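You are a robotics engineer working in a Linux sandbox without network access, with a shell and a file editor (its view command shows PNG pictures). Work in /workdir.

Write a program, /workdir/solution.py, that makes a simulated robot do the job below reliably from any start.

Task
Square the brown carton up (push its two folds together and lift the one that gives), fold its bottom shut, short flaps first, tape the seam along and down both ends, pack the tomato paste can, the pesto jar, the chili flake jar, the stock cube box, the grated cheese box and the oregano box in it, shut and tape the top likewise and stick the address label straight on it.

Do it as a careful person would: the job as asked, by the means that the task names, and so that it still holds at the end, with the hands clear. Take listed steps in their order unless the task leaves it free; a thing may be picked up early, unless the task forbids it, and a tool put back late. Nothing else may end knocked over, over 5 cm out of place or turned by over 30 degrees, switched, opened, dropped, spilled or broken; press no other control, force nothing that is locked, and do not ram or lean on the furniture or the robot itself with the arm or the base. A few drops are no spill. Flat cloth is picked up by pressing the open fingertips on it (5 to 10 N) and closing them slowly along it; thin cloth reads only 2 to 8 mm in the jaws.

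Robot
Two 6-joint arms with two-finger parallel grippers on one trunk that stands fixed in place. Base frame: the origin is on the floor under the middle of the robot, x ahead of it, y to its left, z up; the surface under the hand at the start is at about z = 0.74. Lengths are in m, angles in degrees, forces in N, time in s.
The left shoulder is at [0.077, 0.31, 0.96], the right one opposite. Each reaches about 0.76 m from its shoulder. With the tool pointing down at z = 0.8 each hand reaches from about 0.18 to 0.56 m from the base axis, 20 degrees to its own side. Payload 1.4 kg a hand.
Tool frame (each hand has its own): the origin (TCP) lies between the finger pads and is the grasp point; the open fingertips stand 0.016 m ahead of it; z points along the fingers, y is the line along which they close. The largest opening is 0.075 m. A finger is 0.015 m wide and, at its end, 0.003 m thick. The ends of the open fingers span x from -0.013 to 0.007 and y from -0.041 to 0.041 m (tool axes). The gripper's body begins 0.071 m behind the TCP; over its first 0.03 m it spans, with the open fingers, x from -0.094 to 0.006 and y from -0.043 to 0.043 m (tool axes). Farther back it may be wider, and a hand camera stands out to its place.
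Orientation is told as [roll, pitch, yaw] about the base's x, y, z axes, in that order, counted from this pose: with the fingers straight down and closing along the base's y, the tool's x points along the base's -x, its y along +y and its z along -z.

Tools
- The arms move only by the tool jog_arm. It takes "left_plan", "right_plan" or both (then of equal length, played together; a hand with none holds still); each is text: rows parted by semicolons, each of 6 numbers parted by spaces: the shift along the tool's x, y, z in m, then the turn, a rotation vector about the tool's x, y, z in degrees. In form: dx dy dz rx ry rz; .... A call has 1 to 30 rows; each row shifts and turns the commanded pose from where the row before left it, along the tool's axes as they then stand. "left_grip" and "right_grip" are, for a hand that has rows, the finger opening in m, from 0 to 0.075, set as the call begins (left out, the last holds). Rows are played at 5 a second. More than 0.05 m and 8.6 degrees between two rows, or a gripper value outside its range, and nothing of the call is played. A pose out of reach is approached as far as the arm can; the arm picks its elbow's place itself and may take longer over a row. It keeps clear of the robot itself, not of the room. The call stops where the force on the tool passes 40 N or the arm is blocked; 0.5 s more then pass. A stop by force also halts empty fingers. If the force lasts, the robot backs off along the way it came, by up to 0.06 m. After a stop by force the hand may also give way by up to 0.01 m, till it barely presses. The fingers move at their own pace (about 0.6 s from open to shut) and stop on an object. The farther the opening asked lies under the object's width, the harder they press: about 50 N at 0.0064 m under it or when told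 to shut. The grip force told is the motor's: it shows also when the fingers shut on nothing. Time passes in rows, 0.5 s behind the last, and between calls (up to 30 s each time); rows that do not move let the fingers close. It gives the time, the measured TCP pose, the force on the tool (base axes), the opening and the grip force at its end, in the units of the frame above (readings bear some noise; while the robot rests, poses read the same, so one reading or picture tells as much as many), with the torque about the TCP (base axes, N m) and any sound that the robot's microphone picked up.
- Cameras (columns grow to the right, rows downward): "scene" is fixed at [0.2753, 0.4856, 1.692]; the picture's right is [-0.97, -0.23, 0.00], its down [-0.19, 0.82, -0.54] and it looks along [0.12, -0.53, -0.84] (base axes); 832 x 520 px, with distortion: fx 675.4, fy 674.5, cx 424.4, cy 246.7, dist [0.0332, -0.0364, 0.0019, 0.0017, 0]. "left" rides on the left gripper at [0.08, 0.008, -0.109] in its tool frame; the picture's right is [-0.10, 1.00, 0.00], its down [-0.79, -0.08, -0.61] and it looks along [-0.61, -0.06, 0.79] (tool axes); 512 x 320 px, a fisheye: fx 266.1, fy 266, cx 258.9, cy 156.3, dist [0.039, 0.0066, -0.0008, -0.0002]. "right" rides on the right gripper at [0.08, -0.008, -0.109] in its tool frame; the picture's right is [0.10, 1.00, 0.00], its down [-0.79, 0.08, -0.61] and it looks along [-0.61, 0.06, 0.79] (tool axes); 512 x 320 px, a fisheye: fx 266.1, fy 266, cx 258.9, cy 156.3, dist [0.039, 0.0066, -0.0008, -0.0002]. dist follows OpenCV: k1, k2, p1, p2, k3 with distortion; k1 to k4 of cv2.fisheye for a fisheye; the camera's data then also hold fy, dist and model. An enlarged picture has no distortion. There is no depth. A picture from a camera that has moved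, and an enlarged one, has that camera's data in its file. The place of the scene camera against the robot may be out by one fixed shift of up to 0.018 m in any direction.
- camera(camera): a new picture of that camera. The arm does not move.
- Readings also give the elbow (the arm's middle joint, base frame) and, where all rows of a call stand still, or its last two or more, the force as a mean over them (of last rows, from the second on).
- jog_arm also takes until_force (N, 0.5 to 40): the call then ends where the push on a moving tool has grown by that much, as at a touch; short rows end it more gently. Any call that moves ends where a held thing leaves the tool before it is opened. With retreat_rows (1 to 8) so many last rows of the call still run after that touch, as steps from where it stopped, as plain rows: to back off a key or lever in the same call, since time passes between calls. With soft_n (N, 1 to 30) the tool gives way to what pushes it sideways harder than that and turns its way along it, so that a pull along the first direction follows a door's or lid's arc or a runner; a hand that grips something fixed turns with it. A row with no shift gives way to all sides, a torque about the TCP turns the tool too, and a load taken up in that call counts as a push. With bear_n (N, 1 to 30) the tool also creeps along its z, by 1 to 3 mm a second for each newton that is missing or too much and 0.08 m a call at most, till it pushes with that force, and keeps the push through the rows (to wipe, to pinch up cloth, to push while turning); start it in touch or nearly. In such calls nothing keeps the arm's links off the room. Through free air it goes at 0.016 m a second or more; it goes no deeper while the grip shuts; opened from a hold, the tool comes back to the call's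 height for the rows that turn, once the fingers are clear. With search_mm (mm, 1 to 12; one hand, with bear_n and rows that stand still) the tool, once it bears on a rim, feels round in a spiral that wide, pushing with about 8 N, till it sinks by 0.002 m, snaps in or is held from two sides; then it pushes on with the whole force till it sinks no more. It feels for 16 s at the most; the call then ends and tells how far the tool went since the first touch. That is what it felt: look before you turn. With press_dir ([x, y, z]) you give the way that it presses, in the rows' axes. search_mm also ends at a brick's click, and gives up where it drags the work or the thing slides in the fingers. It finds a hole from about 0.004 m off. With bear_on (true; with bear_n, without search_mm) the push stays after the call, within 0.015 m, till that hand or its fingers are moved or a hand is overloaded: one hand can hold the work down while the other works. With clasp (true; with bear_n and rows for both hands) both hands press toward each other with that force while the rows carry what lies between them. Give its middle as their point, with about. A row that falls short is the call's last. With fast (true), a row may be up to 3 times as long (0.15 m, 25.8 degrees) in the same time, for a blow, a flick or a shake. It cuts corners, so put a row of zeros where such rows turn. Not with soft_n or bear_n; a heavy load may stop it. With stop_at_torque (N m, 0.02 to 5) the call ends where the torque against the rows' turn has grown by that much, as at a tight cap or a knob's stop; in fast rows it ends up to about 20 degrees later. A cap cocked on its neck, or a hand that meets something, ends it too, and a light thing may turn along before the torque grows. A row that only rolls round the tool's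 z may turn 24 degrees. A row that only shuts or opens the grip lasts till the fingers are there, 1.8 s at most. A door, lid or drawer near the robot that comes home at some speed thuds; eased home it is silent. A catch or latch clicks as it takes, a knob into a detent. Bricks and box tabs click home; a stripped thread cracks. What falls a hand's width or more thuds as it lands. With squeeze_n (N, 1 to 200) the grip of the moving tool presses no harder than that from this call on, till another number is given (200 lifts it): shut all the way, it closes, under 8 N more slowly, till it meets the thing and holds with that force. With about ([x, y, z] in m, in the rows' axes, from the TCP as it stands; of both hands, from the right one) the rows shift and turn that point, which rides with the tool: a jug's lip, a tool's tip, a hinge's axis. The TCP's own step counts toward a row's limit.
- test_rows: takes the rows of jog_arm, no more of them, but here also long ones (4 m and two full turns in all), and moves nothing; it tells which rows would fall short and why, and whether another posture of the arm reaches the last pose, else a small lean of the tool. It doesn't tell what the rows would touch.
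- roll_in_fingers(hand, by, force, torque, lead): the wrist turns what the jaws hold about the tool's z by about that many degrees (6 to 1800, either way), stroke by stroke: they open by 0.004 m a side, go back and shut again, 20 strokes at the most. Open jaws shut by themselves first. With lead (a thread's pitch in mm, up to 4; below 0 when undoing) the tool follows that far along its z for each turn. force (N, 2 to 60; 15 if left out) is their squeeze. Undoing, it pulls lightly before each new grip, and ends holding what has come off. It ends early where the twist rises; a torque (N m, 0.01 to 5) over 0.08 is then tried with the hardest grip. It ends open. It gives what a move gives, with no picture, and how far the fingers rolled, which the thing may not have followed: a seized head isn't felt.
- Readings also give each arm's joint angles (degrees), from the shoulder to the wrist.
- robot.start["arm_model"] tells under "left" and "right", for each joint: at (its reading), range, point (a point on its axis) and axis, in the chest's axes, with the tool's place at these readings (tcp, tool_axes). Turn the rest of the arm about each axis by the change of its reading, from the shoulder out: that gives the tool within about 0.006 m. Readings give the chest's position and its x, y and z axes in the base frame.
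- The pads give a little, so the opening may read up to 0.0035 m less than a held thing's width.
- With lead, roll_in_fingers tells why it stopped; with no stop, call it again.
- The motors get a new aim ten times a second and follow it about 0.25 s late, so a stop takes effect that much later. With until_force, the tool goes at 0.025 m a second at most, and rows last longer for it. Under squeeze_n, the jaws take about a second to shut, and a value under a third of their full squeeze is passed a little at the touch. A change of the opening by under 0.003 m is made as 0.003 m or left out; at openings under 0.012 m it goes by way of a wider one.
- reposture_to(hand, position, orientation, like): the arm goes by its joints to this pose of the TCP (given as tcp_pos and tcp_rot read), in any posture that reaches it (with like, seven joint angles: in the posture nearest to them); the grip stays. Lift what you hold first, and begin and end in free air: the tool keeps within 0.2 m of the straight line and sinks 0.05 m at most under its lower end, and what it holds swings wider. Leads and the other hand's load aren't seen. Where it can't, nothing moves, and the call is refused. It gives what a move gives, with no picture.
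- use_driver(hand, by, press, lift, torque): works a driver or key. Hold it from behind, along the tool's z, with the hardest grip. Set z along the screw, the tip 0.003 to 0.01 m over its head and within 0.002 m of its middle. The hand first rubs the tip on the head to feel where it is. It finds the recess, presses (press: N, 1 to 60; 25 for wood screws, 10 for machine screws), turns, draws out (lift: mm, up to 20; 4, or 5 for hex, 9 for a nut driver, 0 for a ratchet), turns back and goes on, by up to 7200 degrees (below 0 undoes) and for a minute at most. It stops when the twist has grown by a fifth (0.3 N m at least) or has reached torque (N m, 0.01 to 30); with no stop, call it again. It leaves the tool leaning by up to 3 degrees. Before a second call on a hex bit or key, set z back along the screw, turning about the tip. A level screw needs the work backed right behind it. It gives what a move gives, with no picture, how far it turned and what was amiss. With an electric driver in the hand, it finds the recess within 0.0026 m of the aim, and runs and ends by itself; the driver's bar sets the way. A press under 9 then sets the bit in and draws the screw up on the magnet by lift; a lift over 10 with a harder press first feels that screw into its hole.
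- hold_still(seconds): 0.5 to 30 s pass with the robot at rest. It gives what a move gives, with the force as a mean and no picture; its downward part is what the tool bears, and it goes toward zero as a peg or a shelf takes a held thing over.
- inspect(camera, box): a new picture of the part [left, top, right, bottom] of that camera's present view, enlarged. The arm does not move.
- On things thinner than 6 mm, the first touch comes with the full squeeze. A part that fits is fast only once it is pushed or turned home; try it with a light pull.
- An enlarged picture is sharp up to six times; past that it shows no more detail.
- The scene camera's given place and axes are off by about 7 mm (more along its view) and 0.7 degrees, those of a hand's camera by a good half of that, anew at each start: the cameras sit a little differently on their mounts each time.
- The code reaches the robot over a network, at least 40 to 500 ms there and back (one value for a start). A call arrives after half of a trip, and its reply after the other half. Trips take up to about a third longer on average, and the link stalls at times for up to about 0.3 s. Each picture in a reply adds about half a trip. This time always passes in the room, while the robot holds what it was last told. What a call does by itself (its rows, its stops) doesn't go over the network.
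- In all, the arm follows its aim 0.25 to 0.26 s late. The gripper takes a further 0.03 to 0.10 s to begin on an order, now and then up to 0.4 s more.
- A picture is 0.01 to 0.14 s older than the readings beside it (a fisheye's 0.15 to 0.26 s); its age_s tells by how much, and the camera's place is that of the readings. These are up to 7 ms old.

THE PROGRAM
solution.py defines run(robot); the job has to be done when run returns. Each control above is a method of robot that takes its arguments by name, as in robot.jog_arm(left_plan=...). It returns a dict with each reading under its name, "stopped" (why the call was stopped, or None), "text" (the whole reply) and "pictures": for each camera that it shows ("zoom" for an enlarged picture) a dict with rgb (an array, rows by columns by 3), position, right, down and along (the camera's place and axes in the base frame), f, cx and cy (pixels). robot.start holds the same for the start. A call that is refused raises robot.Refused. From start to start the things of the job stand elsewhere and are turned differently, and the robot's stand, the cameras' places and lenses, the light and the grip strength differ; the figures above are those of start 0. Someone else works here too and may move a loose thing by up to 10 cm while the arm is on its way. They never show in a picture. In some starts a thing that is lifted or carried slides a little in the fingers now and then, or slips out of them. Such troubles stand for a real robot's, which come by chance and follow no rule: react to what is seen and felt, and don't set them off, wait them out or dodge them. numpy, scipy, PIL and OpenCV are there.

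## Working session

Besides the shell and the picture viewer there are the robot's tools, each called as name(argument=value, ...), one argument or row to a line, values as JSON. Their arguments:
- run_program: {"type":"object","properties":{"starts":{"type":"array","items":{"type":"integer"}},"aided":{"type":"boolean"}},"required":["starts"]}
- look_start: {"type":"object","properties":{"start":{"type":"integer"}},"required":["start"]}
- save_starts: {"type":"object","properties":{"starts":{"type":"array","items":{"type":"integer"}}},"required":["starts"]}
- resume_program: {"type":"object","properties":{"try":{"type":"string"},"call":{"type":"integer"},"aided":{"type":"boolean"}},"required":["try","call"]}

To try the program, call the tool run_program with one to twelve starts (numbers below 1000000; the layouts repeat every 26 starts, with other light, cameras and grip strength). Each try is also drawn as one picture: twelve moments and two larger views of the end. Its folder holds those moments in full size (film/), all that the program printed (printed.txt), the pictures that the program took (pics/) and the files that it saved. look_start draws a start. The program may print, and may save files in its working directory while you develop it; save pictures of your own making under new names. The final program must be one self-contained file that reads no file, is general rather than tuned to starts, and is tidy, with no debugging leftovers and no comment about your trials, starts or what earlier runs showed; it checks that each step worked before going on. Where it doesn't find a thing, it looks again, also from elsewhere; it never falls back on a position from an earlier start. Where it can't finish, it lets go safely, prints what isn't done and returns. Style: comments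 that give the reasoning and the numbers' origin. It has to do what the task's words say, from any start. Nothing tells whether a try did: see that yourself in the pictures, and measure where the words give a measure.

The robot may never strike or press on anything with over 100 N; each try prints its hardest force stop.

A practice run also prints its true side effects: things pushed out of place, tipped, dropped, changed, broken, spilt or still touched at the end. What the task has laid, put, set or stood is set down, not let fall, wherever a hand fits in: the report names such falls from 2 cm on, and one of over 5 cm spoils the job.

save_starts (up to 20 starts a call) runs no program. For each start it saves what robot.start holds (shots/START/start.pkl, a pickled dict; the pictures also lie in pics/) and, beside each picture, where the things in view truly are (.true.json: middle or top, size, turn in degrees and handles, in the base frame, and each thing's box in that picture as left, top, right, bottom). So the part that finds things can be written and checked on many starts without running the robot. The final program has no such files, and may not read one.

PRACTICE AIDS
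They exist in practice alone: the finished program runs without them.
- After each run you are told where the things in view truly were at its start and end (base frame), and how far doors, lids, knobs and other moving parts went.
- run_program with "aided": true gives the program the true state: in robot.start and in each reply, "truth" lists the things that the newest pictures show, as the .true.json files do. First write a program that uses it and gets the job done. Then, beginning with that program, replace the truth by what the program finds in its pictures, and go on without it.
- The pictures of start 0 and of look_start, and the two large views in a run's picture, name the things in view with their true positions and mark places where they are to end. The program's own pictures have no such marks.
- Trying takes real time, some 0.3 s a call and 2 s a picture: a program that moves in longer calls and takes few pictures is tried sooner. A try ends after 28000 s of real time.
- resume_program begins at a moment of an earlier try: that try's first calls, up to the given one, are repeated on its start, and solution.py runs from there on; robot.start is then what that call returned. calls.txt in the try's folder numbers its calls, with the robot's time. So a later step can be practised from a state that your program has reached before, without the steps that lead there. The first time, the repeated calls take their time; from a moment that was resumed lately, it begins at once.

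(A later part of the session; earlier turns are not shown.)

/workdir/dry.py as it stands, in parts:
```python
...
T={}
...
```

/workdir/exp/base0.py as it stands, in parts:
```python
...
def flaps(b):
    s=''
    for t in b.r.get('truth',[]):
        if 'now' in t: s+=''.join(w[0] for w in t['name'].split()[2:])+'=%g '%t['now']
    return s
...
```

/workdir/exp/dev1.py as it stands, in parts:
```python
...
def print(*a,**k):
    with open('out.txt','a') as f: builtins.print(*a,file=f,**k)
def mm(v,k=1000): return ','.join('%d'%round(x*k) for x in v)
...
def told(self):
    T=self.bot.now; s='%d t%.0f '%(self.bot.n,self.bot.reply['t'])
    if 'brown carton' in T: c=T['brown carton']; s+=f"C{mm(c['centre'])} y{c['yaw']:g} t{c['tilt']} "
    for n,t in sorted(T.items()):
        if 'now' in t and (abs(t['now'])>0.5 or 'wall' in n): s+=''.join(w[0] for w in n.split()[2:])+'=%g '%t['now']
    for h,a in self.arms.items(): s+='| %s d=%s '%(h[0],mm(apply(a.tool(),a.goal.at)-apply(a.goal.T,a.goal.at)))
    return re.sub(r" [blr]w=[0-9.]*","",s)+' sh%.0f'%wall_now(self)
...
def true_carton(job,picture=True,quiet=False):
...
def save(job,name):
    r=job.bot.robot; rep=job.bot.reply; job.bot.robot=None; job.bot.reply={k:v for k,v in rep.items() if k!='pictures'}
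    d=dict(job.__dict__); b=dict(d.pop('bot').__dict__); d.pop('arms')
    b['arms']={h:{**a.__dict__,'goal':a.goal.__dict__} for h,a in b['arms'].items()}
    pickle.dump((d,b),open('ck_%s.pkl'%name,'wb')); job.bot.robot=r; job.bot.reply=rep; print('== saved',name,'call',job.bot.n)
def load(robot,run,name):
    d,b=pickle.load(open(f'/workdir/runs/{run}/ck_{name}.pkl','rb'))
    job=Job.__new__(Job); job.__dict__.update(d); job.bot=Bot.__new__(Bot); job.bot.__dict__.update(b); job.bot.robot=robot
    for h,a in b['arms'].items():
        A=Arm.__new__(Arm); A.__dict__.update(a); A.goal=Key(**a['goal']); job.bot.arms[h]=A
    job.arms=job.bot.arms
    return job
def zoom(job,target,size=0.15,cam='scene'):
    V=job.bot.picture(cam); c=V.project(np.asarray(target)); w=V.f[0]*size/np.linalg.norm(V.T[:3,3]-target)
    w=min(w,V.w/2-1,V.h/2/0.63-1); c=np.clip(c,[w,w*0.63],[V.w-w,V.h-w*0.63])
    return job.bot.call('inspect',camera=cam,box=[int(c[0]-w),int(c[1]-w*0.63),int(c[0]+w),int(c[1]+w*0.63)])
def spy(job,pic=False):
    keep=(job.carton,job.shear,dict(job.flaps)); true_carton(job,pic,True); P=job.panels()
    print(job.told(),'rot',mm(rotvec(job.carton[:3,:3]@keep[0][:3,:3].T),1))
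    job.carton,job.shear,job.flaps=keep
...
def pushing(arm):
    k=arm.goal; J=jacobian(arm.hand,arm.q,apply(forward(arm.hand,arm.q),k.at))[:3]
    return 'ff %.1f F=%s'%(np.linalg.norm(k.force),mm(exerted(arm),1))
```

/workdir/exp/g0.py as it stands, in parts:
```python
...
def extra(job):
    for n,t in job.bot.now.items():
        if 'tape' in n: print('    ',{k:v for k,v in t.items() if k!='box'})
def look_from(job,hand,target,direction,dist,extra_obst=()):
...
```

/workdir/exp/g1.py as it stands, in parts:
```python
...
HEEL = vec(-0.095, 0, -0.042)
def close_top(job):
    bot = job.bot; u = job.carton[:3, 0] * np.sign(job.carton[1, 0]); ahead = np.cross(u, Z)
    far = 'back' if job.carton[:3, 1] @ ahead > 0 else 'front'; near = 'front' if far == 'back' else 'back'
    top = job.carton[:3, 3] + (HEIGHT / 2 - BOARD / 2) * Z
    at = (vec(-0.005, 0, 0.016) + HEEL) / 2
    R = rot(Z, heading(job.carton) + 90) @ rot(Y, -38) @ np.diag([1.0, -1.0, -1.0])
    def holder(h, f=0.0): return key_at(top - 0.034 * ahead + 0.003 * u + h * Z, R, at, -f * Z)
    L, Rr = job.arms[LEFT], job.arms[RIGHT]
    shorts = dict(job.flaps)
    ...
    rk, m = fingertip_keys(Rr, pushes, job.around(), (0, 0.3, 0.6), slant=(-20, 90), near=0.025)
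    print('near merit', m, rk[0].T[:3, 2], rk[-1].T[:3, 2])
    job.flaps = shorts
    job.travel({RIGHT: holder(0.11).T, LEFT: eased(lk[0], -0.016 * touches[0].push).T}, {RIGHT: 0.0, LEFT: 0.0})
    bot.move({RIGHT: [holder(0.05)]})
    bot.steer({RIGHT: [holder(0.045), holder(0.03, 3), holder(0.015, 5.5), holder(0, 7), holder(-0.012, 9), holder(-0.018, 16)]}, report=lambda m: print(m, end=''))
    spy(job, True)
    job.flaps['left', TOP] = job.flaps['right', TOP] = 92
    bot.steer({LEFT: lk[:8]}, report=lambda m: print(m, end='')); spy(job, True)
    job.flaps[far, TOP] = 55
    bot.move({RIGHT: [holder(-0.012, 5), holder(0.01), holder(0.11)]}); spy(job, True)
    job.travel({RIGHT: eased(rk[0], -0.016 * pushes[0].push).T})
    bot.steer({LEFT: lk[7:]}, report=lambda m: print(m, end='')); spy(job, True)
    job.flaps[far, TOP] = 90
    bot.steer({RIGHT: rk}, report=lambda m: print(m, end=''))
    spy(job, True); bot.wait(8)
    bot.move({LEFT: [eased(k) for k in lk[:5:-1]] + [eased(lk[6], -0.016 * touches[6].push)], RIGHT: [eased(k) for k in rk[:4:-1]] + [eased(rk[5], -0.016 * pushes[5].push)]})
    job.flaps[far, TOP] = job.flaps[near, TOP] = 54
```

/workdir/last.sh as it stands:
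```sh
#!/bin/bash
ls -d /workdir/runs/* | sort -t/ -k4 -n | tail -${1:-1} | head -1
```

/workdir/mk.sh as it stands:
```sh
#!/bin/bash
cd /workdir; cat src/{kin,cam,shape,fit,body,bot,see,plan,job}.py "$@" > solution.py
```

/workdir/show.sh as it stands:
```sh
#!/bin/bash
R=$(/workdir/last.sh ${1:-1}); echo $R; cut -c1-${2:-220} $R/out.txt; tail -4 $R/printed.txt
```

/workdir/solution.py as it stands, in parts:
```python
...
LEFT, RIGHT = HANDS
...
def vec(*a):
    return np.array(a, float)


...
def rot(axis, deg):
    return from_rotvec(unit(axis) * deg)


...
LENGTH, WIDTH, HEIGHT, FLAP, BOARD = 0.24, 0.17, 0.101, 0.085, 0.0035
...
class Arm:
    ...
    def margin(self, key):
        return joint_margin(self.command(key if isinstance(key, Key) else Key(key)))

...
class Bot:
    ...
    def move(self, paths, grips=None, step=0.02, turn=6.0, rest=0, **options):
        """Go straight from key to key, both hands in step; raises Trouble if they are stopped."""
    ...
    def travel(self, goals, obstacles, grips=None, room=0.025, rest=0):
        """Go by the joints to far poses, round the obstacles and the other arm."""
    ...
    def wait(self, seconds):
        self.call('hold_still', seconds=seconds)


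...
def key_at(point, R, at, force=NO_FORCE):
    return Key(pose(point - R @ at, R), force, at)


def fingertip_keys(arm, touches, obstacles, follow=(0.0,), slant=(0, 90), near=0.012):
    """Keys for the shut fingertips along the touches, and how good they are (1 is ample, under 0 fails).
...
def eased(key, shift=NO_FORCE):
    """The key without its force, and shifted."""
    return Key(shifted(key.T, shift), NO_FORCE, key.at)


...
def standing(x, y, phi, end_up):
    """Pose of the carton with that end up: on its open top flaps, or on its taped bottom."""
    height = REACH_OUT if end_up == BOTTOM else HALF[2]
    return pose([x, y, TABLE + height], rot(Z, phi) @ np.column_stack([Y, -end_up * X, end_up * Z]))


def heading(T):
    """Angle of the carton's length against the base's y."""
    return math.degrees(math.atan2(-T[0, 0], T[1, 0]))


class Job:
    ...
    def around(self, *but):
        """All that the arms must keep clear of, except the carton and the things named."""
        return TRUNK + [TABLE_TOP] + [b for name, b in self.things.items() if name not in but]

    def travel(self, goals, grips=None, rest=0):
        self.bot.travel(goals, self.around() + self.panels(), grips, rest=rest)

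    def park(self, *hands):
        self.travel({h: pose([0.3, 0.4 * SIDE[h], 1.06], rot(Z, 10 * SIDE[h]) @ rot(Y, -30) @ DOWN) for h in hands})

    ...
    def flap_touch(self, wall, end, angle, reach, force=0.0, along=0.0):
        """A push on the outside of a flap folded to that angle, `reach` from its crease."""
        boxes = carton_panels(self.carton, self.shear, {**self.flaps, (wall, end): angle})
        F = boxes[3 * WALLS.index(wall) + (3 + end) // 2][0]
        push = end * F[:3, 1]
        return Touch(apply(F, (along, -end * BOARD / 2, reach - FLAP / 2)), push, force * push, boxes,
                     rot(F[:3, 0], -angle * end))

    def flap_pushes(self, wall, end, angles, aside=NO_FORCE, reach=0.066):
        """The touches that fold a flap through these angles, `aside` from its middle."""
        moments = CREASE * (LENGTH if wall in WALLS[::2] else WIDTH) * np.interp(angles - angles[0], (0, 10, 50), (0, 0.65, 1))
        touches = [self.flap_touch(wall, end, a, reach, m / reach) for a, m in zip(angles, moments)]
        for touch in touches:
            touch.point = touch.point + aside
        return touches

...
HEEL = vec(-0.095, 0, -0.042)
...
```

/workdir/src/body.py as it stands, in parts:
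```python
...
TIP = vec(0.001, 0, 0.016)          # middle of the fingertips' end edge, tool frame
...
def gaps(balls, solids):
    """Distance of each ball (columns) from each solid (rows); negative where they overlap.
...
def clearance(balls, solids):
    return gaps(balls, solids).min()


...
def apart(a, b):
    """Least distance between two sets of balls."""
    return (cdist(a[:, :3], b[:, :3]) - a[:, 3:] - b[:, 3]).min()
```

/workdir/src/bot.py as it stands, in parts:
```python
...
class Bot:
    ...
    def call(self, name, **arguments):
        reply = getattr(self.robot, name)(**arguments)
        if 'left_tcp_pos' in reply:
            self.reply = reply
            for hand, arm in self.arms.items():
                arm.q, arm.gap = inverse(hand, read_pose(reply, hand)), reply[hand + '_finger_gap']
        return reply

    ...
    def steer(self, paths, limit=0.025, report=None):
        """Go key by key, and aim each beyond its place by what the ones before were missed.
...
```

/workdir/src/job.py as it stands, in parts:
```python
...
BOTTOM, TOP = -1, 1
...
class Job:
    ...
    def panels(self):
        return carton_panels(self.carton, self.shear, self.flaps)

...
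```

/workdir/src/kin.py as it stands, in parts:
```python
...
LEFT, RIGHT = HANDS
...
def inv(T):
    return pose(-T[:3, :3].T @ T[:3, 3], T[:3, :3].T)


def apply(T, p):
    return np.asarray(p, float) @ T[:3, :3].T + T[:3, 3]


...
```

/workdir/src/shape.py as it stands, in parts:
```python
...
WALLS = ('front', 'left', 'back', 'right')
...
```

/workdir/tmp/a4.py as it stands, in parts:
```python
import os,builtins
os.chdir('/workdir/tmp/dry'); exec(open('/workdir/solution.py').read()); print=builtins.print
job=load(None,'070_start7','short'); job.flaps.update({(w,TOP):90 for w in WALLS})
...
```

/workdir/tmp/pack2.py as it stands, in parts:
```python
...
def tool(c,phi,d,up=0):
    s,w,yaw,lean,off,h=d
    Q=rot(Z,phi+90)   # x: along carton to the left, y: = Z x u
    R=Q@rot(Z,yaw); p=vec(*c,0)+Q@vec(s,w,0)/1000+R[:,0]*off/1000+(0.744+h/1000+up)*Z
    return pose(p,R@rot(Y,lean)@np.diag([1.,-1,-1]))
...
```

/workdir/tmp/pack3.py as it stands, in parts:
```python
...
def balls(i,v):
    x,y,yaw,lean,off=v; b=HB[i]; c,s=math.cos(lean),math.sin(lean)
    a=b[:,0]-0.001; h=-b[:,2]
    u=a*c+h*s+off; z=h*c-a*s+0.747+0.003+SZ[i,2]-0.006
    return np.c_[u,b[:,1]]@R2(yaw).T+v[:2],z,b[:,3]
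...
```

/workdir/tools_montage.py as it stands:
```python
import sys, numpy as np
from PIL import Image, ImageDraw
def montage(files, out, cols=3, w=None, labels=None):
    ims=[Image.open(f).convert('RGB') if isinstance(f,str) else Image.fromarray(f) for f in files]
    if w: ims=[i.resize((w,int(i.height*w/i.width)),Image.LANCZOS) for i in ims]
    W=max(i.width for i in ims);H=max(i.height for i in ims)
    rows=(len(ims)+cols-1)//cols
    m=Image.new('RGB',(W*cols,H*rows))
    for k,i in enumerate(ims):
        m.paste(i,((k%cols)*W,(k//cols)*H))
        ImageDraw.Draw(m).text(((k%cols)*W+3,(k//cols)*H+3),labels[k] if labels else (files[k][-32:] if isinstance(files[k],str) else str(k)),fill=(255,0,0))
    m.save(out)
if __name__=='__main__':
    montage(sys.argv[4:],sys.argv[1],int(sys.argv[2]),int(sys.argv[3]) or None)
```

View /workdir/tmp/m.png

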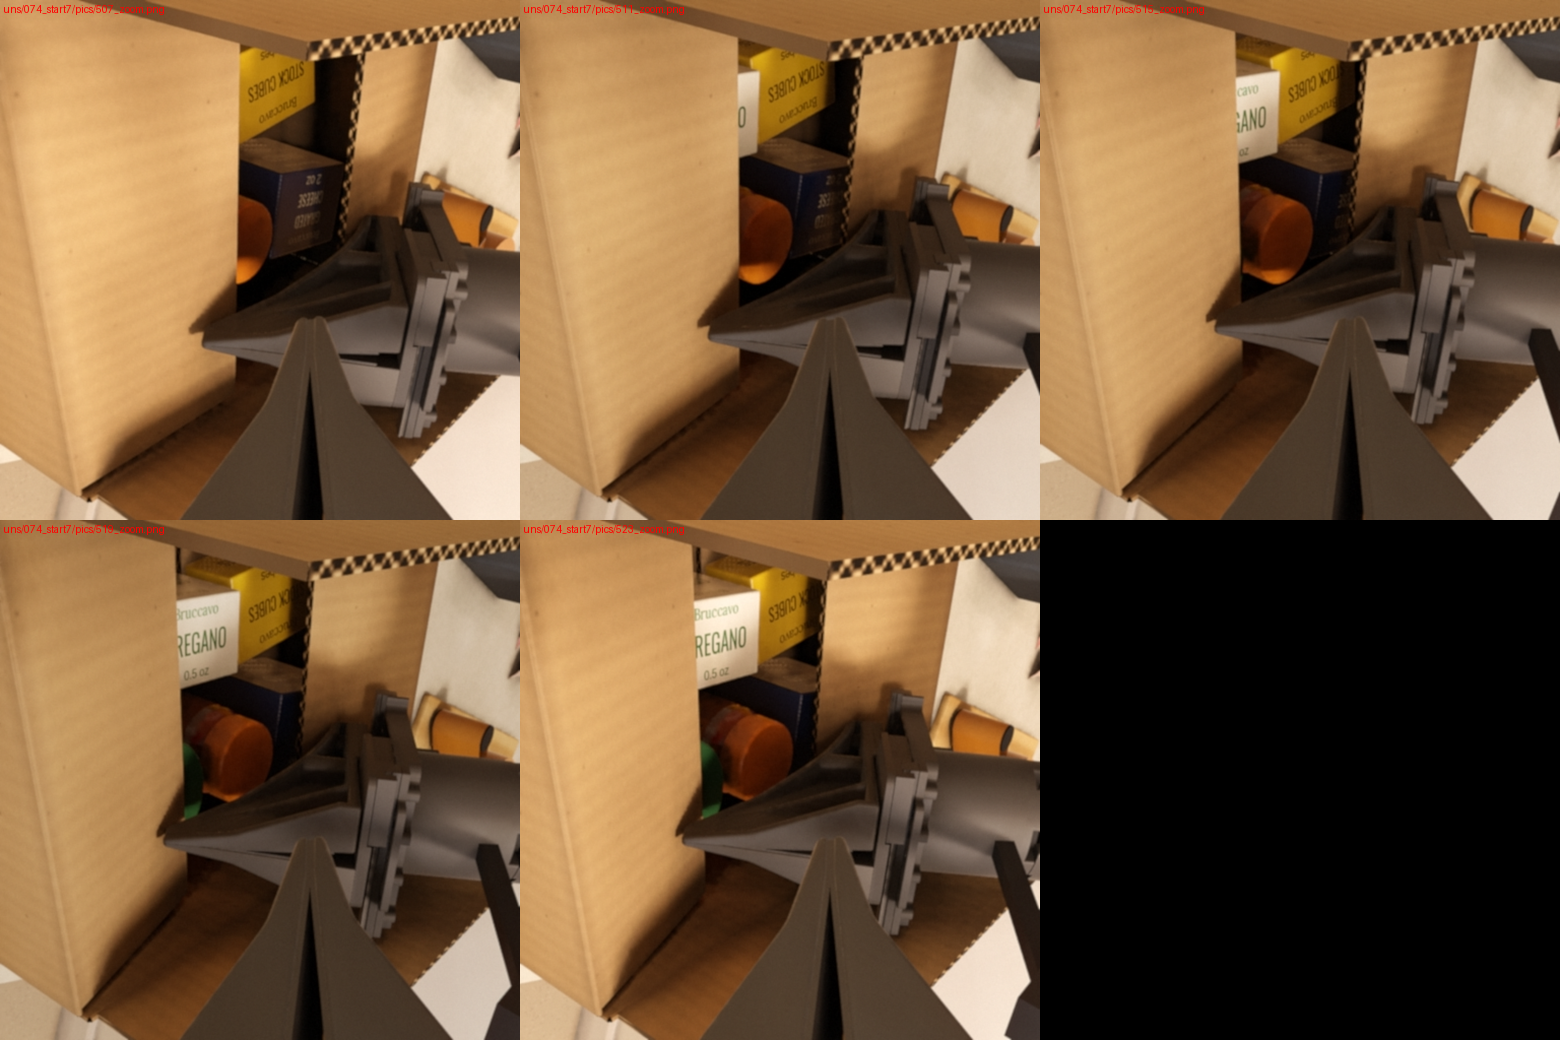

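```bash
cd /workdir && python3 - <<'E'
s=open('exp/g1.py').read()
s=s.replace("""    bot.steer({LEFT: lk[:8]}, report=lambda m: print(m, end='')); spy(job, True)
""","""    def rep(m):
        keep=(job.carton,job.shear,dict(job.flaps)); bot.call('camera',camera='left'); n=bot.now; bot.call('camera',camera='right'); bot.now.update(n); job.flaps[far,TOP]=bot.truth['brown carton %s top flap'%far]['now']
        b=L.balls(L.tool(),0); g=gaps(b,job.panels()); i=np.argsort(g.min(0))[:400:12]; loc=apply(inv(L.tool()),b[:,:3]); farb=np.linalg.norm(loc-TIP,axis=1)>0.03; j=np.argmin(np.where(farb,g.min(0),9))
        print(m,job.told(),pushing(L),'tipgap',mm([g.min()]),'other',mm([g[:,j].min()]),g[:,j].argmin(),mm(loc[j]),'apart',mm([apart(b,Rr.balls(Rr.tool(),0))]),'Rgap',mm([clearance(Rr.balls(Rr.tool(),0),job.panels()[3*WALLS.index(far)+2:][:1])]))
        job.carton,job.shear,job.flaps=keep
    bot.steer({LEFT: lk[:7]}, report=rep); zoom(job,top+0.08*ahead,0.13); return
""")
open('exp/g2.py','w').write(s)
E
cat > exp/f10.py <<'E'
def run(robot):
    job=load(robot,'072_start7','short'); close_top(job)
E
./mk.sh exp/dev1.py exp/g0.py exp/g2.py exp/f10.py; python3 dry.py 7 | tail -3
```

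```text
dry ok, robot time 14, cpu 3
```

resume_program(
  try="072_start7",
  call=429,
  aided=true,
)

```text
start 7: the program ran to its end; ended at 824 s after 32 calls; force stops 0; side effects: parcel left top is still touched; parcel front top is still touched; parcel right top is still touched; picture: runs/075_start7/film.png
truly, at the start (base frame, m): brown carton middle [0.451, -0.115, 0.742], turned -85.0 degrees; tomato paste can middle [0.545, 0.136, 0.78], turned 83.0 degrees; brown carton inside top [0.407, -0.119, 0.828], turned -85.0 degrees; pesto jar middle [0.447, 0.14, 0.782], turned 88.0 degrees; chili flake jar middle [0.349, 0.143, 0.784], turned 93.0 degrees; stock cube box middle [0.548, 0.236, 0.764], turned 87.0 degrees; grated cheese box middle [0.45, 0.24, 0.778], turned 92.0 degrees; oregano box middle [0.352, 0.243, 0.774], turned 86.0 degrees; address label middle [0.608, -0.493, 0.815], turned -89.0 degrees; brown carton front bottom flap middle [0.357, -0.123, 0.742], turned to 0.0 degrees (shut 90.0, open 0.0); brown carton left bottom flap middle [0.358, -0.088, 0.749], turned to 0.0 degrees (shut 90.0, open 0.0); brown carton back bottom flap middle [0.373, -0.293, 0.752], turned to 0.0 degrees (shut 90.0, open 0.0); brown carton left wall middle [0.448, -0.08, 0.749], turned to 2.0 degrees (shut 90.0, open 0.0); brown carton back wall middle [0.467, -0.284, 0.752], turned to 178.0 degrees (shut 90.0, open 0.0); brown carton left top flap middle [0.537, -0.072, 0.749], turned to 0.0 degrees (shut 90.0, open 0.0); brown carton front top flap middle [0.544, -0.106, 0.742], turned to 0.0 degrees (shut 90.0, open 0.0)
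truly, at the end (base frame, m): brown carton middle [0.499, -0.075, 0.792], turned -68.0 degrees; pesto jar middle [0.376, -0.079, 0.78], turned -6.0 degrees; chili flake jar middle [0.398, -0.13, 0.778], turned 21.0 degrees; stock cube box middle [0.475, -0.166, 0.762], turned 124.0 degrees; grated cheese box middle [0.42, -0.188, 0.776], turned 106.0 degrees; oregano box middle [0.442, -0.097, 0.768], turned -68.0 degrees; address label middle [0.608, -0.493, 0.815], turned -89.0 degrees; brown carton front top flap middle [0.486, -0.08, 0.884], turned to 20.1 degrees (shut 90.0, open 0.0); brown carton left top flap middle [0.391, -0.035, 0.827], turned to 106.7 degrees (shut 90.0, open 0.0); brown carton back wall middle [0.341, -0.146, 0.792], turned to 92.3 degrees (shut 90.0, open 0.0); brown carton back top flap middle [0.341, -0.146, 0.886], turned to 0.1 degrees (shut 90.0, open 0.0); brown carton left wall middle [0.374, 0.002, 0.792], turned to 87.7 degrees (shut 90.0, open 0.0); brown carton back bottom flap middle [0.381, -0.13, 0.742], turned to 90.0 degrees (shut 90.0, open 0.0); brown carton front bottom flap middle [0.459, -0.091, 0.742], turned to 90.0 degrees (shut 90.0, open 0.0); brown carton right top flap middle [0.449, -0.185, 0.83], turned to 101.5 degrees (shut 90.0, open 0.0); brown carton right bottom flap middle [0.448, -0.184, 0.745], turned to 89.7 degrees (shut 90.0, open 0.0)
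truly, parts that move: brown carton front bottom flap turns from 90 (shut) to 0 (open) degrees: 0 at the start, 0 to 90 on the way, 90 at the end; brown carton left bottom flap turns from 90 (shut) to 0 (open) degrees: 0 at the start, 0 to 89.7 on the way, 89.7 at the end; brown carton back bottom flap turns from 90 (shut) to 0 (open) degrees: 0 at the start, 0 to 90 on the way, 90 at the end; brown carton left wall turns from 90 (shut) to 0 (open) degrees: 2 at the start, 2 to 87.7 on the way, 87.7 at the end; brown carton back wall turns from 90 (shut) to 0 (open) degrees: 178 at the start, 92.3 to 178 on the way, 92.3 at the end; brown carton left top flap turns from 90 (shut) to 0 (open) degrees: 0 at the start, 0 to 106.7 on the way, 106.7 at the end; brown carton front top flap turns from 90 (shut) to 0 (open) degrees: 0 at the start, 0 to 20.1 on the way, 20.1 at the end; brown carton back top flap turns from 90 (shut) to 0 (open) degrees: 0.1 at the start, 0.1 to 0.1 on the way, 0.1 at the end
```

```bash
cd /workdir && ./show.sh 1 360; R=$(./last.sh); python3 tools_montage.py tmp/m.png 3 520 $(ls $R/pics/*left.png | tail -3) $(ls $R/pics/*right.png | tail -2) $(ls $R/pics/*zoom.png | tail -1)
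```

```text
/workdir/runs/075_start7
far merit 0.7915138515391317 [-0.036 -0.943 -0.331] [ 0.143 -0.872 -0.468]
near merit 1.9150613629891637 [ 0.651  0.041 -0.758] [ 0.268 -0.111 -0.957]
['2,0,-1']['1,-2,-3']['0,-2,-1']['-1,-2,-2']['-1,-2,-1']['-1,-3,-3']438 t812 C499,-75,792 y-68 t90 bbf=90 fbf=90 ltf=106.7 rbf=89.7 rtf=101.3 | l d=1,1,1 | r d=1,-8,-10  sh88 rot 0,0,0
['1,1,3'] 441 t814 C499,-75,792 y-68 t90 bbf=90 fbf=90 lbf=89.7 ltf=106.7 rtf=101.4 | l d=1,1,3 | r d=1,-8,-10  sh88 ff 0.0 F=0,-4,-1 tipgap 3 other 11 2 0,-7,-16 apart 86 Rgap 26
['-1,0,2'] 444 t815 C499,-75,792 y-68 t90 bbf=90 fbf=90 ftf=3.3 lbf=89.7 ltf=106.7 rtf=101.4 | l d=0,1,4 | r d=1,-8,-10  sh88 ff 1.5 F=-1,-5,-2 tipgap -1 other 8 2 0,-7,-16 apart 79 Rgap 21
['-1,0,2'] 447 t816 C499,-75,792 y-68 t90 bbf=90 fbf=90 ftf=9 ltf=106.7 rbf=89.7 rtf=101.5 | l d=-1,1,6 | r d=1,-8,-10  sh88 ff 3.8 F=-3,-6,-3 tipgap -1 other 9 2 0,-7,-16 apart 72 Rgap 13
['1,0,2'] 450 t818 C499,-75,792 y-68 t90 bbf=90 fbf=90 ftf=13.4 ltf=106.7 rbf=89.7 rtf=101.5 | l d=1,1,7 | r d=1,-8,-10  sh88 ff 4.1 F=-4,-8,-4 tipgap -2 other 9 2 0,-7,-16 apart 66 Rgap 7
['3,0,2'] 453 t819 C499,-75,792 y-68 t90 bbf=90 fbf=90 ftf=20 ltf=106.7 rbf=89.7 rtf=101.5 | l d=4,1,9 | r d=1,-8,-10  sh88 ff 4.5 F=-5,-9,-7 tipgap -1 other 10 2 0,-7,-16 apart 58 Rgap -1
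['11,2,7'] 456 t821 C499,-75,792 y-68 t90 bbf=90 fbf=90 ftf=20 ltf=106.7 rbf=89.7 rtf=101.5 | l d=14,2,16 | r d=1,-8,-10  sh88 ff 5.1 F=-7,-16,-12 tipgap -3 other 5 2 0,-7,-16 apart 56 Rgap -1
['22,-1,10'] 459 t823 C499,-75,792 y-68 t90 bbf=90 fbf=90 ftf=20.1 ltf=106.7 rbf=89.7 rtf=101.5 | l d=34,1,25 | r d=0,-8,-10  sh88 ff 5.6 F=-8,-22,-18 tipgap -4 other 1 2 0,-7,-16 apart 55 Rgap -1
```

View /workdir/tmp/m.png

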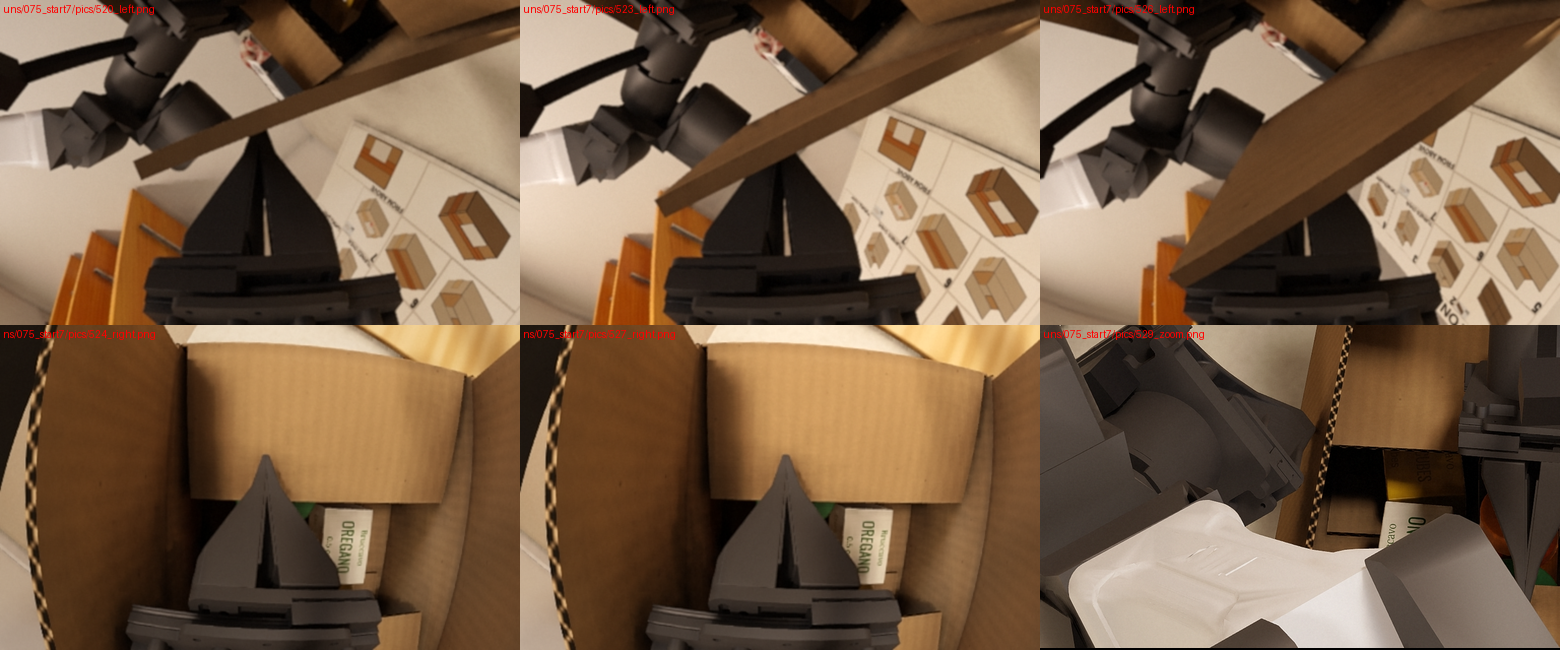

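```bash
cd /workdir; cat > tmp/a1.py <<'E'
import os; os.chdir('/workdir/tmp/dry'); exec(open('/workdir/solution.py').read()); print=builtins.print
job=load(None,'072_start7','short'); A=job.arms[RIGHT]
for (x,y,phi) in ((0.42,-0.11,22),(0.42,-0.11,10),(0.42,-0.11,0),(0.46,-0.11,10),(0.48,-0.16,10),(0.48,-0.16,0),(0.48,-0.06,10),(0.48,-0.06,20),(0.48,-0.2,10)):
  job.carton=standing(x,y,phi,TOP); job.shear=90
  u = job.carton[:3, 0] * np.sign(job.carton[1, 0]); ahead = np.cross(u, Z)
  far = 'back' if job.carton[:3, 1] @ ahead > 0 else 'front'; near = 'front' if far == 'back' else 'back'
  top = job.carton[:3, 3] + (HEIGHT / 2 - BOARD / 2) * Z
  at = (vec(-0.005, 0, 0.016) + HEEL) / 2
  def holder(h,w,lean): return key_at(top + w * ahead + 0.0 * u + h * Z, rot(Z, phi + 90) @ rot(X,lean) @ rot(Y, -39) @ np.diag([1.0, -1.0, -1.0]), at, -15 * Z)
  fl=lambda w,a: job.flap_touch(w,TOP,a,0.05).boxes[3*WALLS.index(w)+2]
  out=[]
  for first,second in ((far,near),(near,far)):
    sweep=[fl(first,a) for a in (0,15,30,45,55)]+[fl(second,0)]
    def merit(v): return min(min(clearance(A.balls(holder(h,*v).T,0),sweep)/0.015,A.margin(holder(h,*v))/12) for h in (-0.018,0.0))
    b=max(itertools.product(np.arange(-0.04,0.041,0.01),range(-30,31,5)),key=merit)
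    out.append('%.2f w %.0f lean %d (z.ahead %.2f) m %.0f'%(merit(b),b[0]*1000,b[1],holder(0,*b).T[:3,2]@ahead,A.margin(holder(-0.018,*b))))
  print(x,y,phi,out)
E
python3 tmp/a1.py
```

```text
0.42 -0.11 22 ['0.02 w -20 lean -10 (z.ahead 0.13) m 40', '-0.34 w 40 lean -15 (z.ahead 0.20) m 39']
0.42 -0.11 10 ['0.40 w -30 lean -5 (z.ahead 0.07) m 23', '-0.03 w 40 lean -10 (z.ahead 0.13) m 24']
0.42 -0.11 0 ['0.40 w -30 lean -5 (z.ahead 0.07) m 9', '0.12 w 40 lean -5 (z.ahead 0.07) m 12']
0.46 -0.11 10 ['0.40 w -30 lean -5 (z.ahead 0.07) m 25', '-0.10 w 40 lean -10 (z.ahead 0.13) m 26']
0.48 -0.16 10 ['0.08 w -20 lean -10 (z.ahead 0.13) m 35', '-0.11 w 40 lean -15 (z.ahead 0.20) m 34']
0.48 -0.16 0 ['0.40 w -30 lean -5 (z.ahead 0.07) m 21', '0.06 w 40 lean -10 (z.ahead 0.13) m 22']
0.48 -0.06 10 ['0.40 w -30 lean -5 (z.ahead 0.07) m 18', '0.11 w 40 lean -10 (z.ahead 0.13) m 19']
0.48 -0.06 20 ['0.11 w -30 lean -5 (z.ahead 0.07) m 32', '-0.11 w 40 lean -15 (z.ahead 0.20) m 31']
0.48 -0.2 10 ['0.02 w -30 lean -10 (z.ahead 0.13) m 43', '-0.40 w 40 lean -20 (z.ahead 0.27) m 41']
```

```bash
cd /workdir && python3 - <<'E'
s=open('tmp/a1.py').read()
s=s.replace("for first,second in ((far,near),(near,far)):","for first,second,hh in ((far,near,-0.008),(far,near,-0.018),(near,far,-0.008)):")
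s=s.replace("sweep=[fl(first,a) for a in (0,15,30,45,55)]+[fl(second,0)]","sweep=[fl(first,a) for a in (0,15,30,42)]+[fl(second,-8)]").replace("for h in (-0.018,0.0)","for h in (hh,0.0)")
open('tmp/a1.py','w').write(s)
E
python3 tmp/a1.py
```

```text
0.42 -0.11 22 ['0.91 w -10 lean -20 (z.ahead 0.27) m 40', '0.68 w -10 lean -20 (z.ahead 0.27) m 40', '0.40 w 40 lean -15 (z.ahead 0.20) m 39']
0.42 -0.11 10 ['1.08 w -20 lean -10 (z.ahead 0.13) m 23', '0.98 w -20 lean -10 (z.ahead 0.13) m 23', '0.58 w 40 lean -15 (z.ahead 0.20) m 24']
0.42 -0.11 0 ['0.87 w -10 lean -20 (z.ahead 0.27) m 10', '0.79 w -20 lean -10 (z.ahead 0.13) m 9', '0.66 w 30 lean -5 (z.ahead 0.07) m 12']
0.46 -0.11 10 ['1.08 w -20 lean -10 (z.ahead 0.13) m 25', '0.86 w -20 lean -10 (z.ahead 0.13) m 25', '0.58 w 40 lean -15 (z.ahead 0.20) m 26']
0.48 -0.16 10 ['0.94 w -20 lean -10 (z.ahead 0.13) m 35', '0.68 w -20 lean -15 (z.ahead 0.20) m 35', '0.58 w 40 lean -15 (z.ahead 0.20) m 34']
0.48 -0.16 0 ['1.08 w -20 lean -10 (z.ahead 0.13) m 21', '1.08 w -20 lean -10 (z.ahead 0.13) m 21', '0.66 w 30 lean -5 (z.ahead 0.07) m 22']
0.48 -0.06 10 ['1.08 w -20 lean -10 (z.ahead 0.13) m 18', '1.08 w -20 lean -10 (z.ahead 0.13) m 18', '0.66 w 30 lean -5 (z.ahead 0.07) m 19']
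0.48 -0.06 20 ['1.08 w -20 lean -10 (z.ahead 0.13) m 32', '0.72 w -10 lean -15 (z.ahead 0.20) m 31', '0.58 w 40 lean -15 (z.ahead 0.20) m 31']
0.48 -0.2 10 ['0.91 w -10 lean -20 (z.ahead 0.27) m 43', '0.68 w -10 lean -20 (z.ahead 0.27) m 43', '0.35 w 40 lean -20 (z.ahead 0.27) m 41']
```

```bash
cd /workdir && python3 - <<'E'
s=open('exp/g1.py').read()
s=s[:s.index('def close_top')]+'''def plan_top(job):
    u = job.carton[:3, 0] * np.sign(job.carton[1, 0]); ahead = np.cross(u, Z)
    far = 'back' if job.carton[:3, 1] @ ahead > 0 else 'front'; near = 'front' if far == 'back' else 'back'
    top = job.carton[:3, 3] + (HEIGHT / 2 - BOARD / 2) * Z
    at = (vec(-0.005, 0, 0.016) + HEEL) / 2
    L, Rr = job.arms[LEFT], job.arms[RIGHT]
    def flap(w, a): return job.flap_touch(w, TOP, a, 0).boxes[3 * WALLS.index(w) + 2]
    def hold(w, lean, h, f=0.0): return key_at(top + w * ahead + h * Z, rot(Z, heading(job.carton) + 90) @ rot(X, lean) @ rot(Y, -39) @ np.diag([1.0, -1.0, -1.0]), at, -f * Z)
    sweep = [flap(far, a) for a in (0, 15, 30, 42)] + [flap(near, -8)]
    def merit(v): return min(min(clearance(Rr.balls(hold(*v, h).T, 0), sweep) / 0.015, Rr.margin(hold(*v, h, 12)) / 12) for h in (-0.012, 0.05))
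    best = max(itertools.product(np.arange(-0.04, 0, 0.005), range(-24, 1, 4)), key=merit)
    def holder(h, f=0.0): return hold(*best, h, f)
    shorts = dict(job.flaps)
    job.flaps['left', TOP] = job.flaps['right', TOP] = 92
    angles = vec(0, 4, 10, 17, 25, 33, 42, 52, 62, 72, 82, 90)
    touches = job.flap_pushes(far, TOP, angles, 0.015 * u)
    for t in touches[:7]: t.avoid = np.vstack([Rr.balls(holder(h).T, 0) for h in (-0.012, 0.04)])
    touches[-1].boxes = touches[-1].boxes + [flap(near, a) for a in (30, 50, 70)]
    touches[-1].force = -12 * Z
    lk, m1 = fingertip_keys(L, touches, job.around(), (0, 0.3, 0.6), slant=(-20, 90), near=0.025)
    job.flaps[far, TOP] = 90
    pushes = job.flap_pushes(near, TOP, 90 * np.linspace(0, 1, 10) ** 1.25, -0.015 * u)
    for t in pushes: t.avoid = L.balls(lk[-1].T, 0)
    rk, m2 = fingertip_keys(Rr, pushes, job.around(), (0, 0.3, 0.6), slant=(-20, 90), near=0.025)
    print(mm(job.carton[:2,3]), 'phi %.0f'%heading(job.carton), 'holder', best, 'merits %.2f %.2f %.2f' % (merit(best), m1, m2), lk[0].T[:3, 2], lk[-1].T[:3, 2])
    job.flaps = shorts
    return holder, lk, touches, rk, pushes, far, near

def close_top(job):
    bot = job.bot
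    holder, lk, touches, rk, pushes, far, near = plan_top(job)
    job.travel({RIGHT: holder(0.11).T, LEFT: eased(lk[0], -0.016 * touches[0].push).T}, {RIGHT: 0.0, LEFT: 0.0})
    bot.move({RIGHT: [holder(0.05)]})
    bot.steer({RIGHT: [holder(0.045), holder(0.03, 3), holder(0.015, 5.5), holder(0, 7), holder(-0.009, 8), holder(-0.009, 8)]}, report=lambda m: print(m, end=''))
    spy(job, True)
    job.flaps['left', TOP] = job.flaps['right', TOP] = 92
    bot.steer({LEFT: lk[:7]}, report=lambda m: print(m, end='')); spy(job, True)
    job.flaps[far, TOP] = 42
    bot.move({RIGHT: [holder(0.0, 5), holder(0.02), holder(0.11)]}); spy(job, True)
    job.travel({RIGHT: eased(rk[0], -0.016 * pushes[0].push).T})
    bot.steer({LEFT: lk[6:]}, report=lambda m: print(m, end='')); spy(job, True)
    job.flaps[far, TOP] = 90
    bot.steer({RIGHT: rk}, report=lambda m: print(m, end=''))
    spy(job, True); bot.wait(8)
    bot.move({LEFT: [eased(k) for k in lk[:5:-1]] + [eased(lk[6], -0.016 * touches[6].push)], RIGHT: [eased(k) for k in rk[:4:-1]] + [eased(rk[5], -0.016 * pushes[5].push)]})
    job.flaps[far, TOP] = job.flaps[near, TOP] = 54
'''
open('exp/g1.py','w').write(s)
E
cat > exp/f9.py <<'E'
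def run(robot):
    job=load(robot,'072_start7','short'); bot=job.bot; job.chunk=4
    close_top(job)
    job.park(LEFT,RIGHT); true_carton(job); save(job,'long')
E
./mk.sh exp/dev1.py exp/g0.py exp/g1.py exp/f9.py; cat > tmp/a1.py <<'E'
import os; os.chdir('/workdir/tmp/dry'); exec(open('/workdir/solution.py').read()); print=builtins.print
job=load(None,'072_start7','short'); plan_top(job)
for (x,y,phi) in ((0.42,-0.11,10),(0.46,-0.11,10),(0.48,-0.16,10),(0.48,-0.16,0),(0.48,-0.06,10),(0.48,-0.06,20),(0.48,-0.11,10),(0.48,-0.11,0),(0.48,-0.11,20)):
  job.carton=standing(x,y,phi,TOP); plan_top(job)
E
python3 tmp/a1.py; python3 dry.py 7
```

```text
421,-109 phi 22 holder (np.float64(-0.015000000000000013), -16) merits 0.85 1.27 1.92 [-0.074 -0.943 -0.323] [ 0.105 -0.872 -0.477]
420,-110 phi 10 holder (np.float64(-0.02500000000000001), -8) merits 0.96 0.72 1.86 [-0.188 -0.977 -0.101] [ 0.037 -0.938 -0.346]
460,-110 phi 10 holder (np.float64(-0.02500000000000001), -8) merits 0.96 0.34 1.90 [-0.07  -0.982 -0.174] [ 0.165 -0.941 -0.296]
480,-160 phi 10 holder (np.float64(-0.02000000000000001), -12) merits 0.88 -0.01 1.92 [ 0.171 -0.885 -0.432] [ 0.171 -0.885 -0.432]
480,-160 phi -0 holder (np.float64(-0.02500000000000001), -8) merits 0.96 -0.24 1.49 [ 0.403 -0.671 -0.623] [ 0.403 -0.671 -0.623]
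480,-60 phi 10 holder (np.float64(-0.02500000000000001), -8) merits 0.96 0.38 2.00 [-0.073 -0.987 -0.144] [ 0.017 -0.971 -0.239]
480,-60 phi 20 holder (np.float64(-0.02000000000000001), -12) merits 0.94 0.84 1.93 [-0.057 -0.982 -0.179] [ 0.059 -0.94  -0.336]
480,-110 phi 10 holder (np.float64(-0.02500000000000001), -8) merits 0.96 0.29 2.00 [-0.076 -0.99  -0.122] [ 0.005 -0.975 -0.22 ]
480,-110 phi -0 holder (np.float64(-0.02500000000000001), -8) merits 0.96 -0.04 1.33 [ 0.339 -0.642 -0.688] [ 0.339 -0.642 -0.688]
480,-110 phi 20 holder (np.float64(-0.015000000000000013), -16) merits 0.83 0.76 1.89 [-0.063 -0.989 -0.136] [ 0.036 -0.953 -0.301]
dry ok, robot time 35, cpu 3
```

resume_program(
  try="072_start7",
  call=429,
  aided=true,
)

```text
start 7: the program ran to its end; ended at 854 s after 42 calls; force stops 0; side effects: none; picture: runs/076_start7/film.png
truly, at the start (base frame, m): brown carton middle [0.451, -0.115, 0.742], turned -85.0 degrees; tomato paste can middle [0.545, 0.136, 0.78], turned 83.0 degrees; brown carton inside top [0.407, -0.119, 0.828], turned -85.0 degrees; pesto jar middle [0.447, 0.14, 0.782], turned 88.0 degrees; chili flake jar middle [0.349, 0.143, 0.784], turned 93.0 degrees; stock cube box middle [0.548, 0.236, 0.764], turned 87.0 degrees; grated cheese box middle [0.45, 0.24, 0.778], turned 92.0 degrees; oregano box middle [0.352, 0.243, 0.774], turned 86.0 degrees; address label middle [0.608, -0.493, 0.815], turned -89.0 degrees; brown carton front bottom flap middle [0.357, -0.123, 0.742], turned to 0.0 degrees (shut 90.0, open 0.0); brown carton left bottom flap middle [0.358, -0.088, 0.749], turned to 0.0 degrees (shut 90.0, open 0.0); brown carton back bottom flap middle [0.373, -0.293, 0.752], turned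 to 0.0 degrees (shut 90.0, open 0.0); brown carton left wall middle [0.448, -0.08, 0.749], turned to 2.0 degrees (shut 90.0, open 0.0); brown carton back wall middle [0.467, -0.284, 0.752], turned to 178.0 degrees (shut 90.0, open 0.0); brown carton left top flap middle [0.537, -0.072, 0.749], turned to 0.0 degrees (shut 90.0, open 0.0); brown carton front top flap middle [0.544, -0.106, 0.742], turned to 0.0 degrees (shut 90.0, open 0.0)
truly, at the end (base frame, m): brown carton middle [0.499, -0.075, 0.792], turned -68.0 degrees; chili flake jar middle [0.398, -0.13, 0.778], turned 21.0 degrees; stock cube box middle [0.475, -0.166, 0.762], turned 124.0 degrees; grated cheese box middle [0.42, -0.188, 0.776], turned 106.0 degrees; oregano box middle [0.442, -0.097, 0.768], turned -68.0 degrees; address label middle [0.608, -0.493, 0.815], turned -89.0 degrees; brown carton back top flap middle [0.373, -0.133, 0.869], turned to 52.5 degrees (shut 90.0, open 0.0); brown carton right top flap middle [0.448, -0.184, 0.84], turned to 88.9 degrees (shut 90.0, open 0.0); brown carton right wall middle [0.466, -0.223, 0.792], turned to 87.8 degrees (shut 90.0, open 0.0); red tape gun middle [0.405, -0.63, 0.778], turned 90.0 degrees; brown carton back wall middle [0.341, -0.146, 0.792], turned to 92.2 degrees (shut 90.0, open 0.0); packing board middle [0.403, -0.628, 0.744], turned -90.0 degrees; brown carton front top flap middle [0.467, -0.088, 0.869], turned to 53.1 degrees (shut 90.0, open 0.0); brown carton right bottom flap middle [0.448, -0.184, 0.745], turned to 89.7 degrees (shut 90.0, open 0.0); goods board middle [0.448, 0.19, 0.744], turned 88.0 degrees; brown carton back bottom flap middle [0.381, -0.13, 0.742], turned to 90.0 degrees (shut 90.0, open 0.0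)
truly, parts that move: brown carton front bottom flap turns from 90 (shut) to 0 (open) degrees: 0 at the start, 0 to 90 on the way, 90 at the end; brown carton left bottom flap turns from 90 (shut) to 0 (open) degrees: 0 at the start, 0 to 0 on the way, 0 at the end; brown carton back bottom flap turns from 90 (shut) to 0 (open) degrees: 0 at the start, 0 to 90 on the way, 90 at the end; brown carton left wall turns from 90 (shut) to 0 (open) degrees: 2 at the start, 2 to 87.8 on the way, 87.8 at the end; brown carton back wall turns from 90 (shut) to 0 (open) degrees: 178 at the start, 92.2 to 178 on the way, 92.2 at the end; brown carton left top flap turns from 90 (shut) to 0 (open) degrees: 0 at the start, 0 to 97.3 on the way, 88.9 at the end; brown carton front top flap turns from 90 (shut) to 0 (open) degrees: 0 at the start, 0 to 90.3 on the way, 53.1 at the end; brown carton back top flap turns from 90 (shut) to 0 (open) degrees: 0.1 at the start, 0.1 to 89.7 on the way, 52.5 at the end
```

```bash
cd /workdir && ./show.sh 1 360
```

```text
/workdir/runs/076_start7
421,-109 phi 22 holder (np.float64(-0.015000000000000013), -16) merits 0.85 1.27 1.92 [-0.074 -0.943 -0.323] [ 0.105 -0.872 -0.477]
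['2,1,-2']['0,-2,-3']['-2,-2,-3']['-2,-2,-2']['-2,-2,-1']['-3,-1,-2']438 t812 C499,-75,792 y-68 t90 bbf=90 fbf=90 ltf=97.1 rbf=89.7 rtf=98.1 | l d=2,1,3 | r d=-7,-8,-11  sh88 rot 0,0,0
['1,1,2']['-2,1,2']['-2,0,1']['1,0,3']['1,-1,3']['0,-1,-1']['3,1,-3']446 t818 C499,-75,792 y-68 t90 bbf=90 ftf=41.7 ltf=97.3 rbf=89.7 rtf=98.2 | l d=3,1,5 | r d=-7,-8,-11  sh88 rot 0,0,0
448 t821 C499,-75,792 y-68 t90 bbf=90 ftf=41.8 ltf=88.7 rbf=89.7 rtf=84.2 | l d=3,1,5 | r d=1,1,-4  sh88 rot 0,0,0
['-2,2,0']['3,0,3']['1,0,1']['-1,-1,0']['0,0,1']['-1,0,4']456 t829 C499,-75,792 y-68 t90 bbf=90 ftf=90.3 ltf=90 rbf=89.7 rtf=90 | l d=0,2,8 | r d=1,1,-1  sh88 rot 0,0,0
['0,0,-3']['1,0,0']['2,0,0']['-2,-1,-2']['-2,-1,-1']['-1,0,-2']['-1,0,0']['0,0,0']['0,0,2']['2,1,0']467 t839 C499,-75,792 y-68 t90 bbf=90 btf=89.5 ftf=90.3 ltf=90 rtf=90 | l d=0,2,9 | r d=-2,-1,-4  sh88 rot 0,0,0
true carton 419,-107,792 phi 22.1 moved -2,1,0 [ 0.3 -0.1  0.4] res 0.0008 471 t854 C499,-75,792 y-68 t90 bbf=90 btf=52.5 ftf=53.1 rbf=89.7 rtf=88.9 | l d=2,0,5 | r d=1,1,-4  sh88
== saved long call 471
```

```bash
cd /workdir; python3 - <<'E'
import json,glob,math
for s in range(26):
    T={}
    for c in ('scene','left','right'):
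        for t in json.load(open(f'/workdir/shots/{s}/pics/000_{c}.true.json'))['things']: T[t['name']]=t
    g=lambda n:(' '.join('%4d'%round(1000*v) for v in T[n]['centre'][:2])+' %4d'%T[n]['yaw']) if n in T else ' '*14
    print('%2d'%s,'gun',g('red tape gun'),'| pb',g('packing board'),'| label',g('address label'),'| carton',g('brown carton'),'| gb',g('goods board'))
print([t for t in json.load(open(f'/workdir/shots/0/pics/000_scene.true.json'))['things'] if 'gun' in t['name'] or 'label' in t['name']])
E
cat > exp/f10.py <<'E'
def run(robot):
    job=load(robot,'076_start7','long'); bot=job.bot
    g=vec(0.405,-0.63,0.778)
    for d in ((-0.3,0.5,1),(-0.8,0.5,0.5)):
        look_from(job,RIGHT,g,vec(*d),0.3); zoom(job,g,0.19,RIGHT); extra(job)
    g=vec(0.608,-0.493,0.81)
    for d in ((-0.3,0.2,1),(-0.8,0.6,0.3)):
        look_from(job,RIGHT,g,vec(*d),0.25); zoom(job,g,0.11,RIGHT); print([t for n,t in bot.now.items() if 'label' in n])
E
./mk.sh exp/dev1.py exp/g0.py exp/g1.py exp/f10.py; python3 dry.py 7 | tail -3
```

```text
 0 gun                | pb                | label  520 -493  -86 | carton  395 -124  -94 | gb               
 1 gun                | pb                | label  623 -432  -55 | carton  462  -70  -83 | gb               
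 2 gun                | pb                | label  614 -492  -85 | carton  483 -138 -103 | gb               
 3 gun                | pb                | label  620 -287  -73 | carton  511   81  -99 | gb               
 4 gun                | pb                | label  604 -345  -90 | carton                | gb               
 5 gun                | pb                | label  511 -506  -97 | carton  400  -92  -62 | gb               
 6 gun                | pb                | label  564 -337  -95 | carton  431   81  -86 | gb  410  332   85
 7 gun                | pb                | label  608 -493  -89 | carton  451 -115  -85 | gb               
 8 gun                | pb                | label  568 -470  -89 | carton  490 -107  -98 | gb               
 9 gun                | pb                | label  573 -378  -72 | carton  481   -6  -71 | gb  459  267  -94
10 gun                | pb                | label  543 -352  -60 | carton  419   63  -65 | gb  440  337   92
11 gun                | pb                | label  625 -458  -74 | carton  457  -85  -96 | gb               
12 gun                | pb                | label  554 -370  -80 | carton  463   30  -65 | gb  461  323  -89
13 gun                | pb                | label  524 -476 -115 | carton  420 -121  -55 | gb               
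14 gun                | pb                | label  529 -476  -64 | carton  362  -38  -88 | gb               
15 gun                | pb                | label  617 -352  -86 | carton  496   46  -81 | gb  490  309  -87
16 gun                | pb                | label  635 -377 -104 | carton  509  -37 -101 | gb  480  249  -87
17 gun                | pb                | label  630 -381  -81 | carton  493    9  -82 | gb               
18 gun                | pb                | label  596 -344  -62 | carton  463   39  -79 | gb               
19 gun                | pb                | label  634 -327  -74 | carton  496   62  -89 | gb  556  313  -91
20 gun                | pb                | label  604 -494 -112 | carton  438  -92  -64 | gb               
21 gun                | pb                | label  542 -370  -93 | carton  427   19  -86 | gb               
22 gun                | pb                | label  624 -358  -74 | carton                | gb               
23 gun                | pb                | label  500 -342  -70 | carton                | gb  359  336   96
24 gun                | pb                | label  504 -395  -90 | carton  390   10  -90 | gb  415  260  -90
25 gun                | pb                | label  504 -395  -90 | carton  390   10  -90 | gb               
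[{'name': 'address label', 'centre': [0.52, -0.493, 0.815], 'size': [0.076, 0.114, 0.0], 'yaw': -86.0, 'tilt': 0, 'foot_top_z': [0.814, 0.816], 'box': [384, 31, 450, 66]}]
dry ok, robot time 19, cpu 5
```

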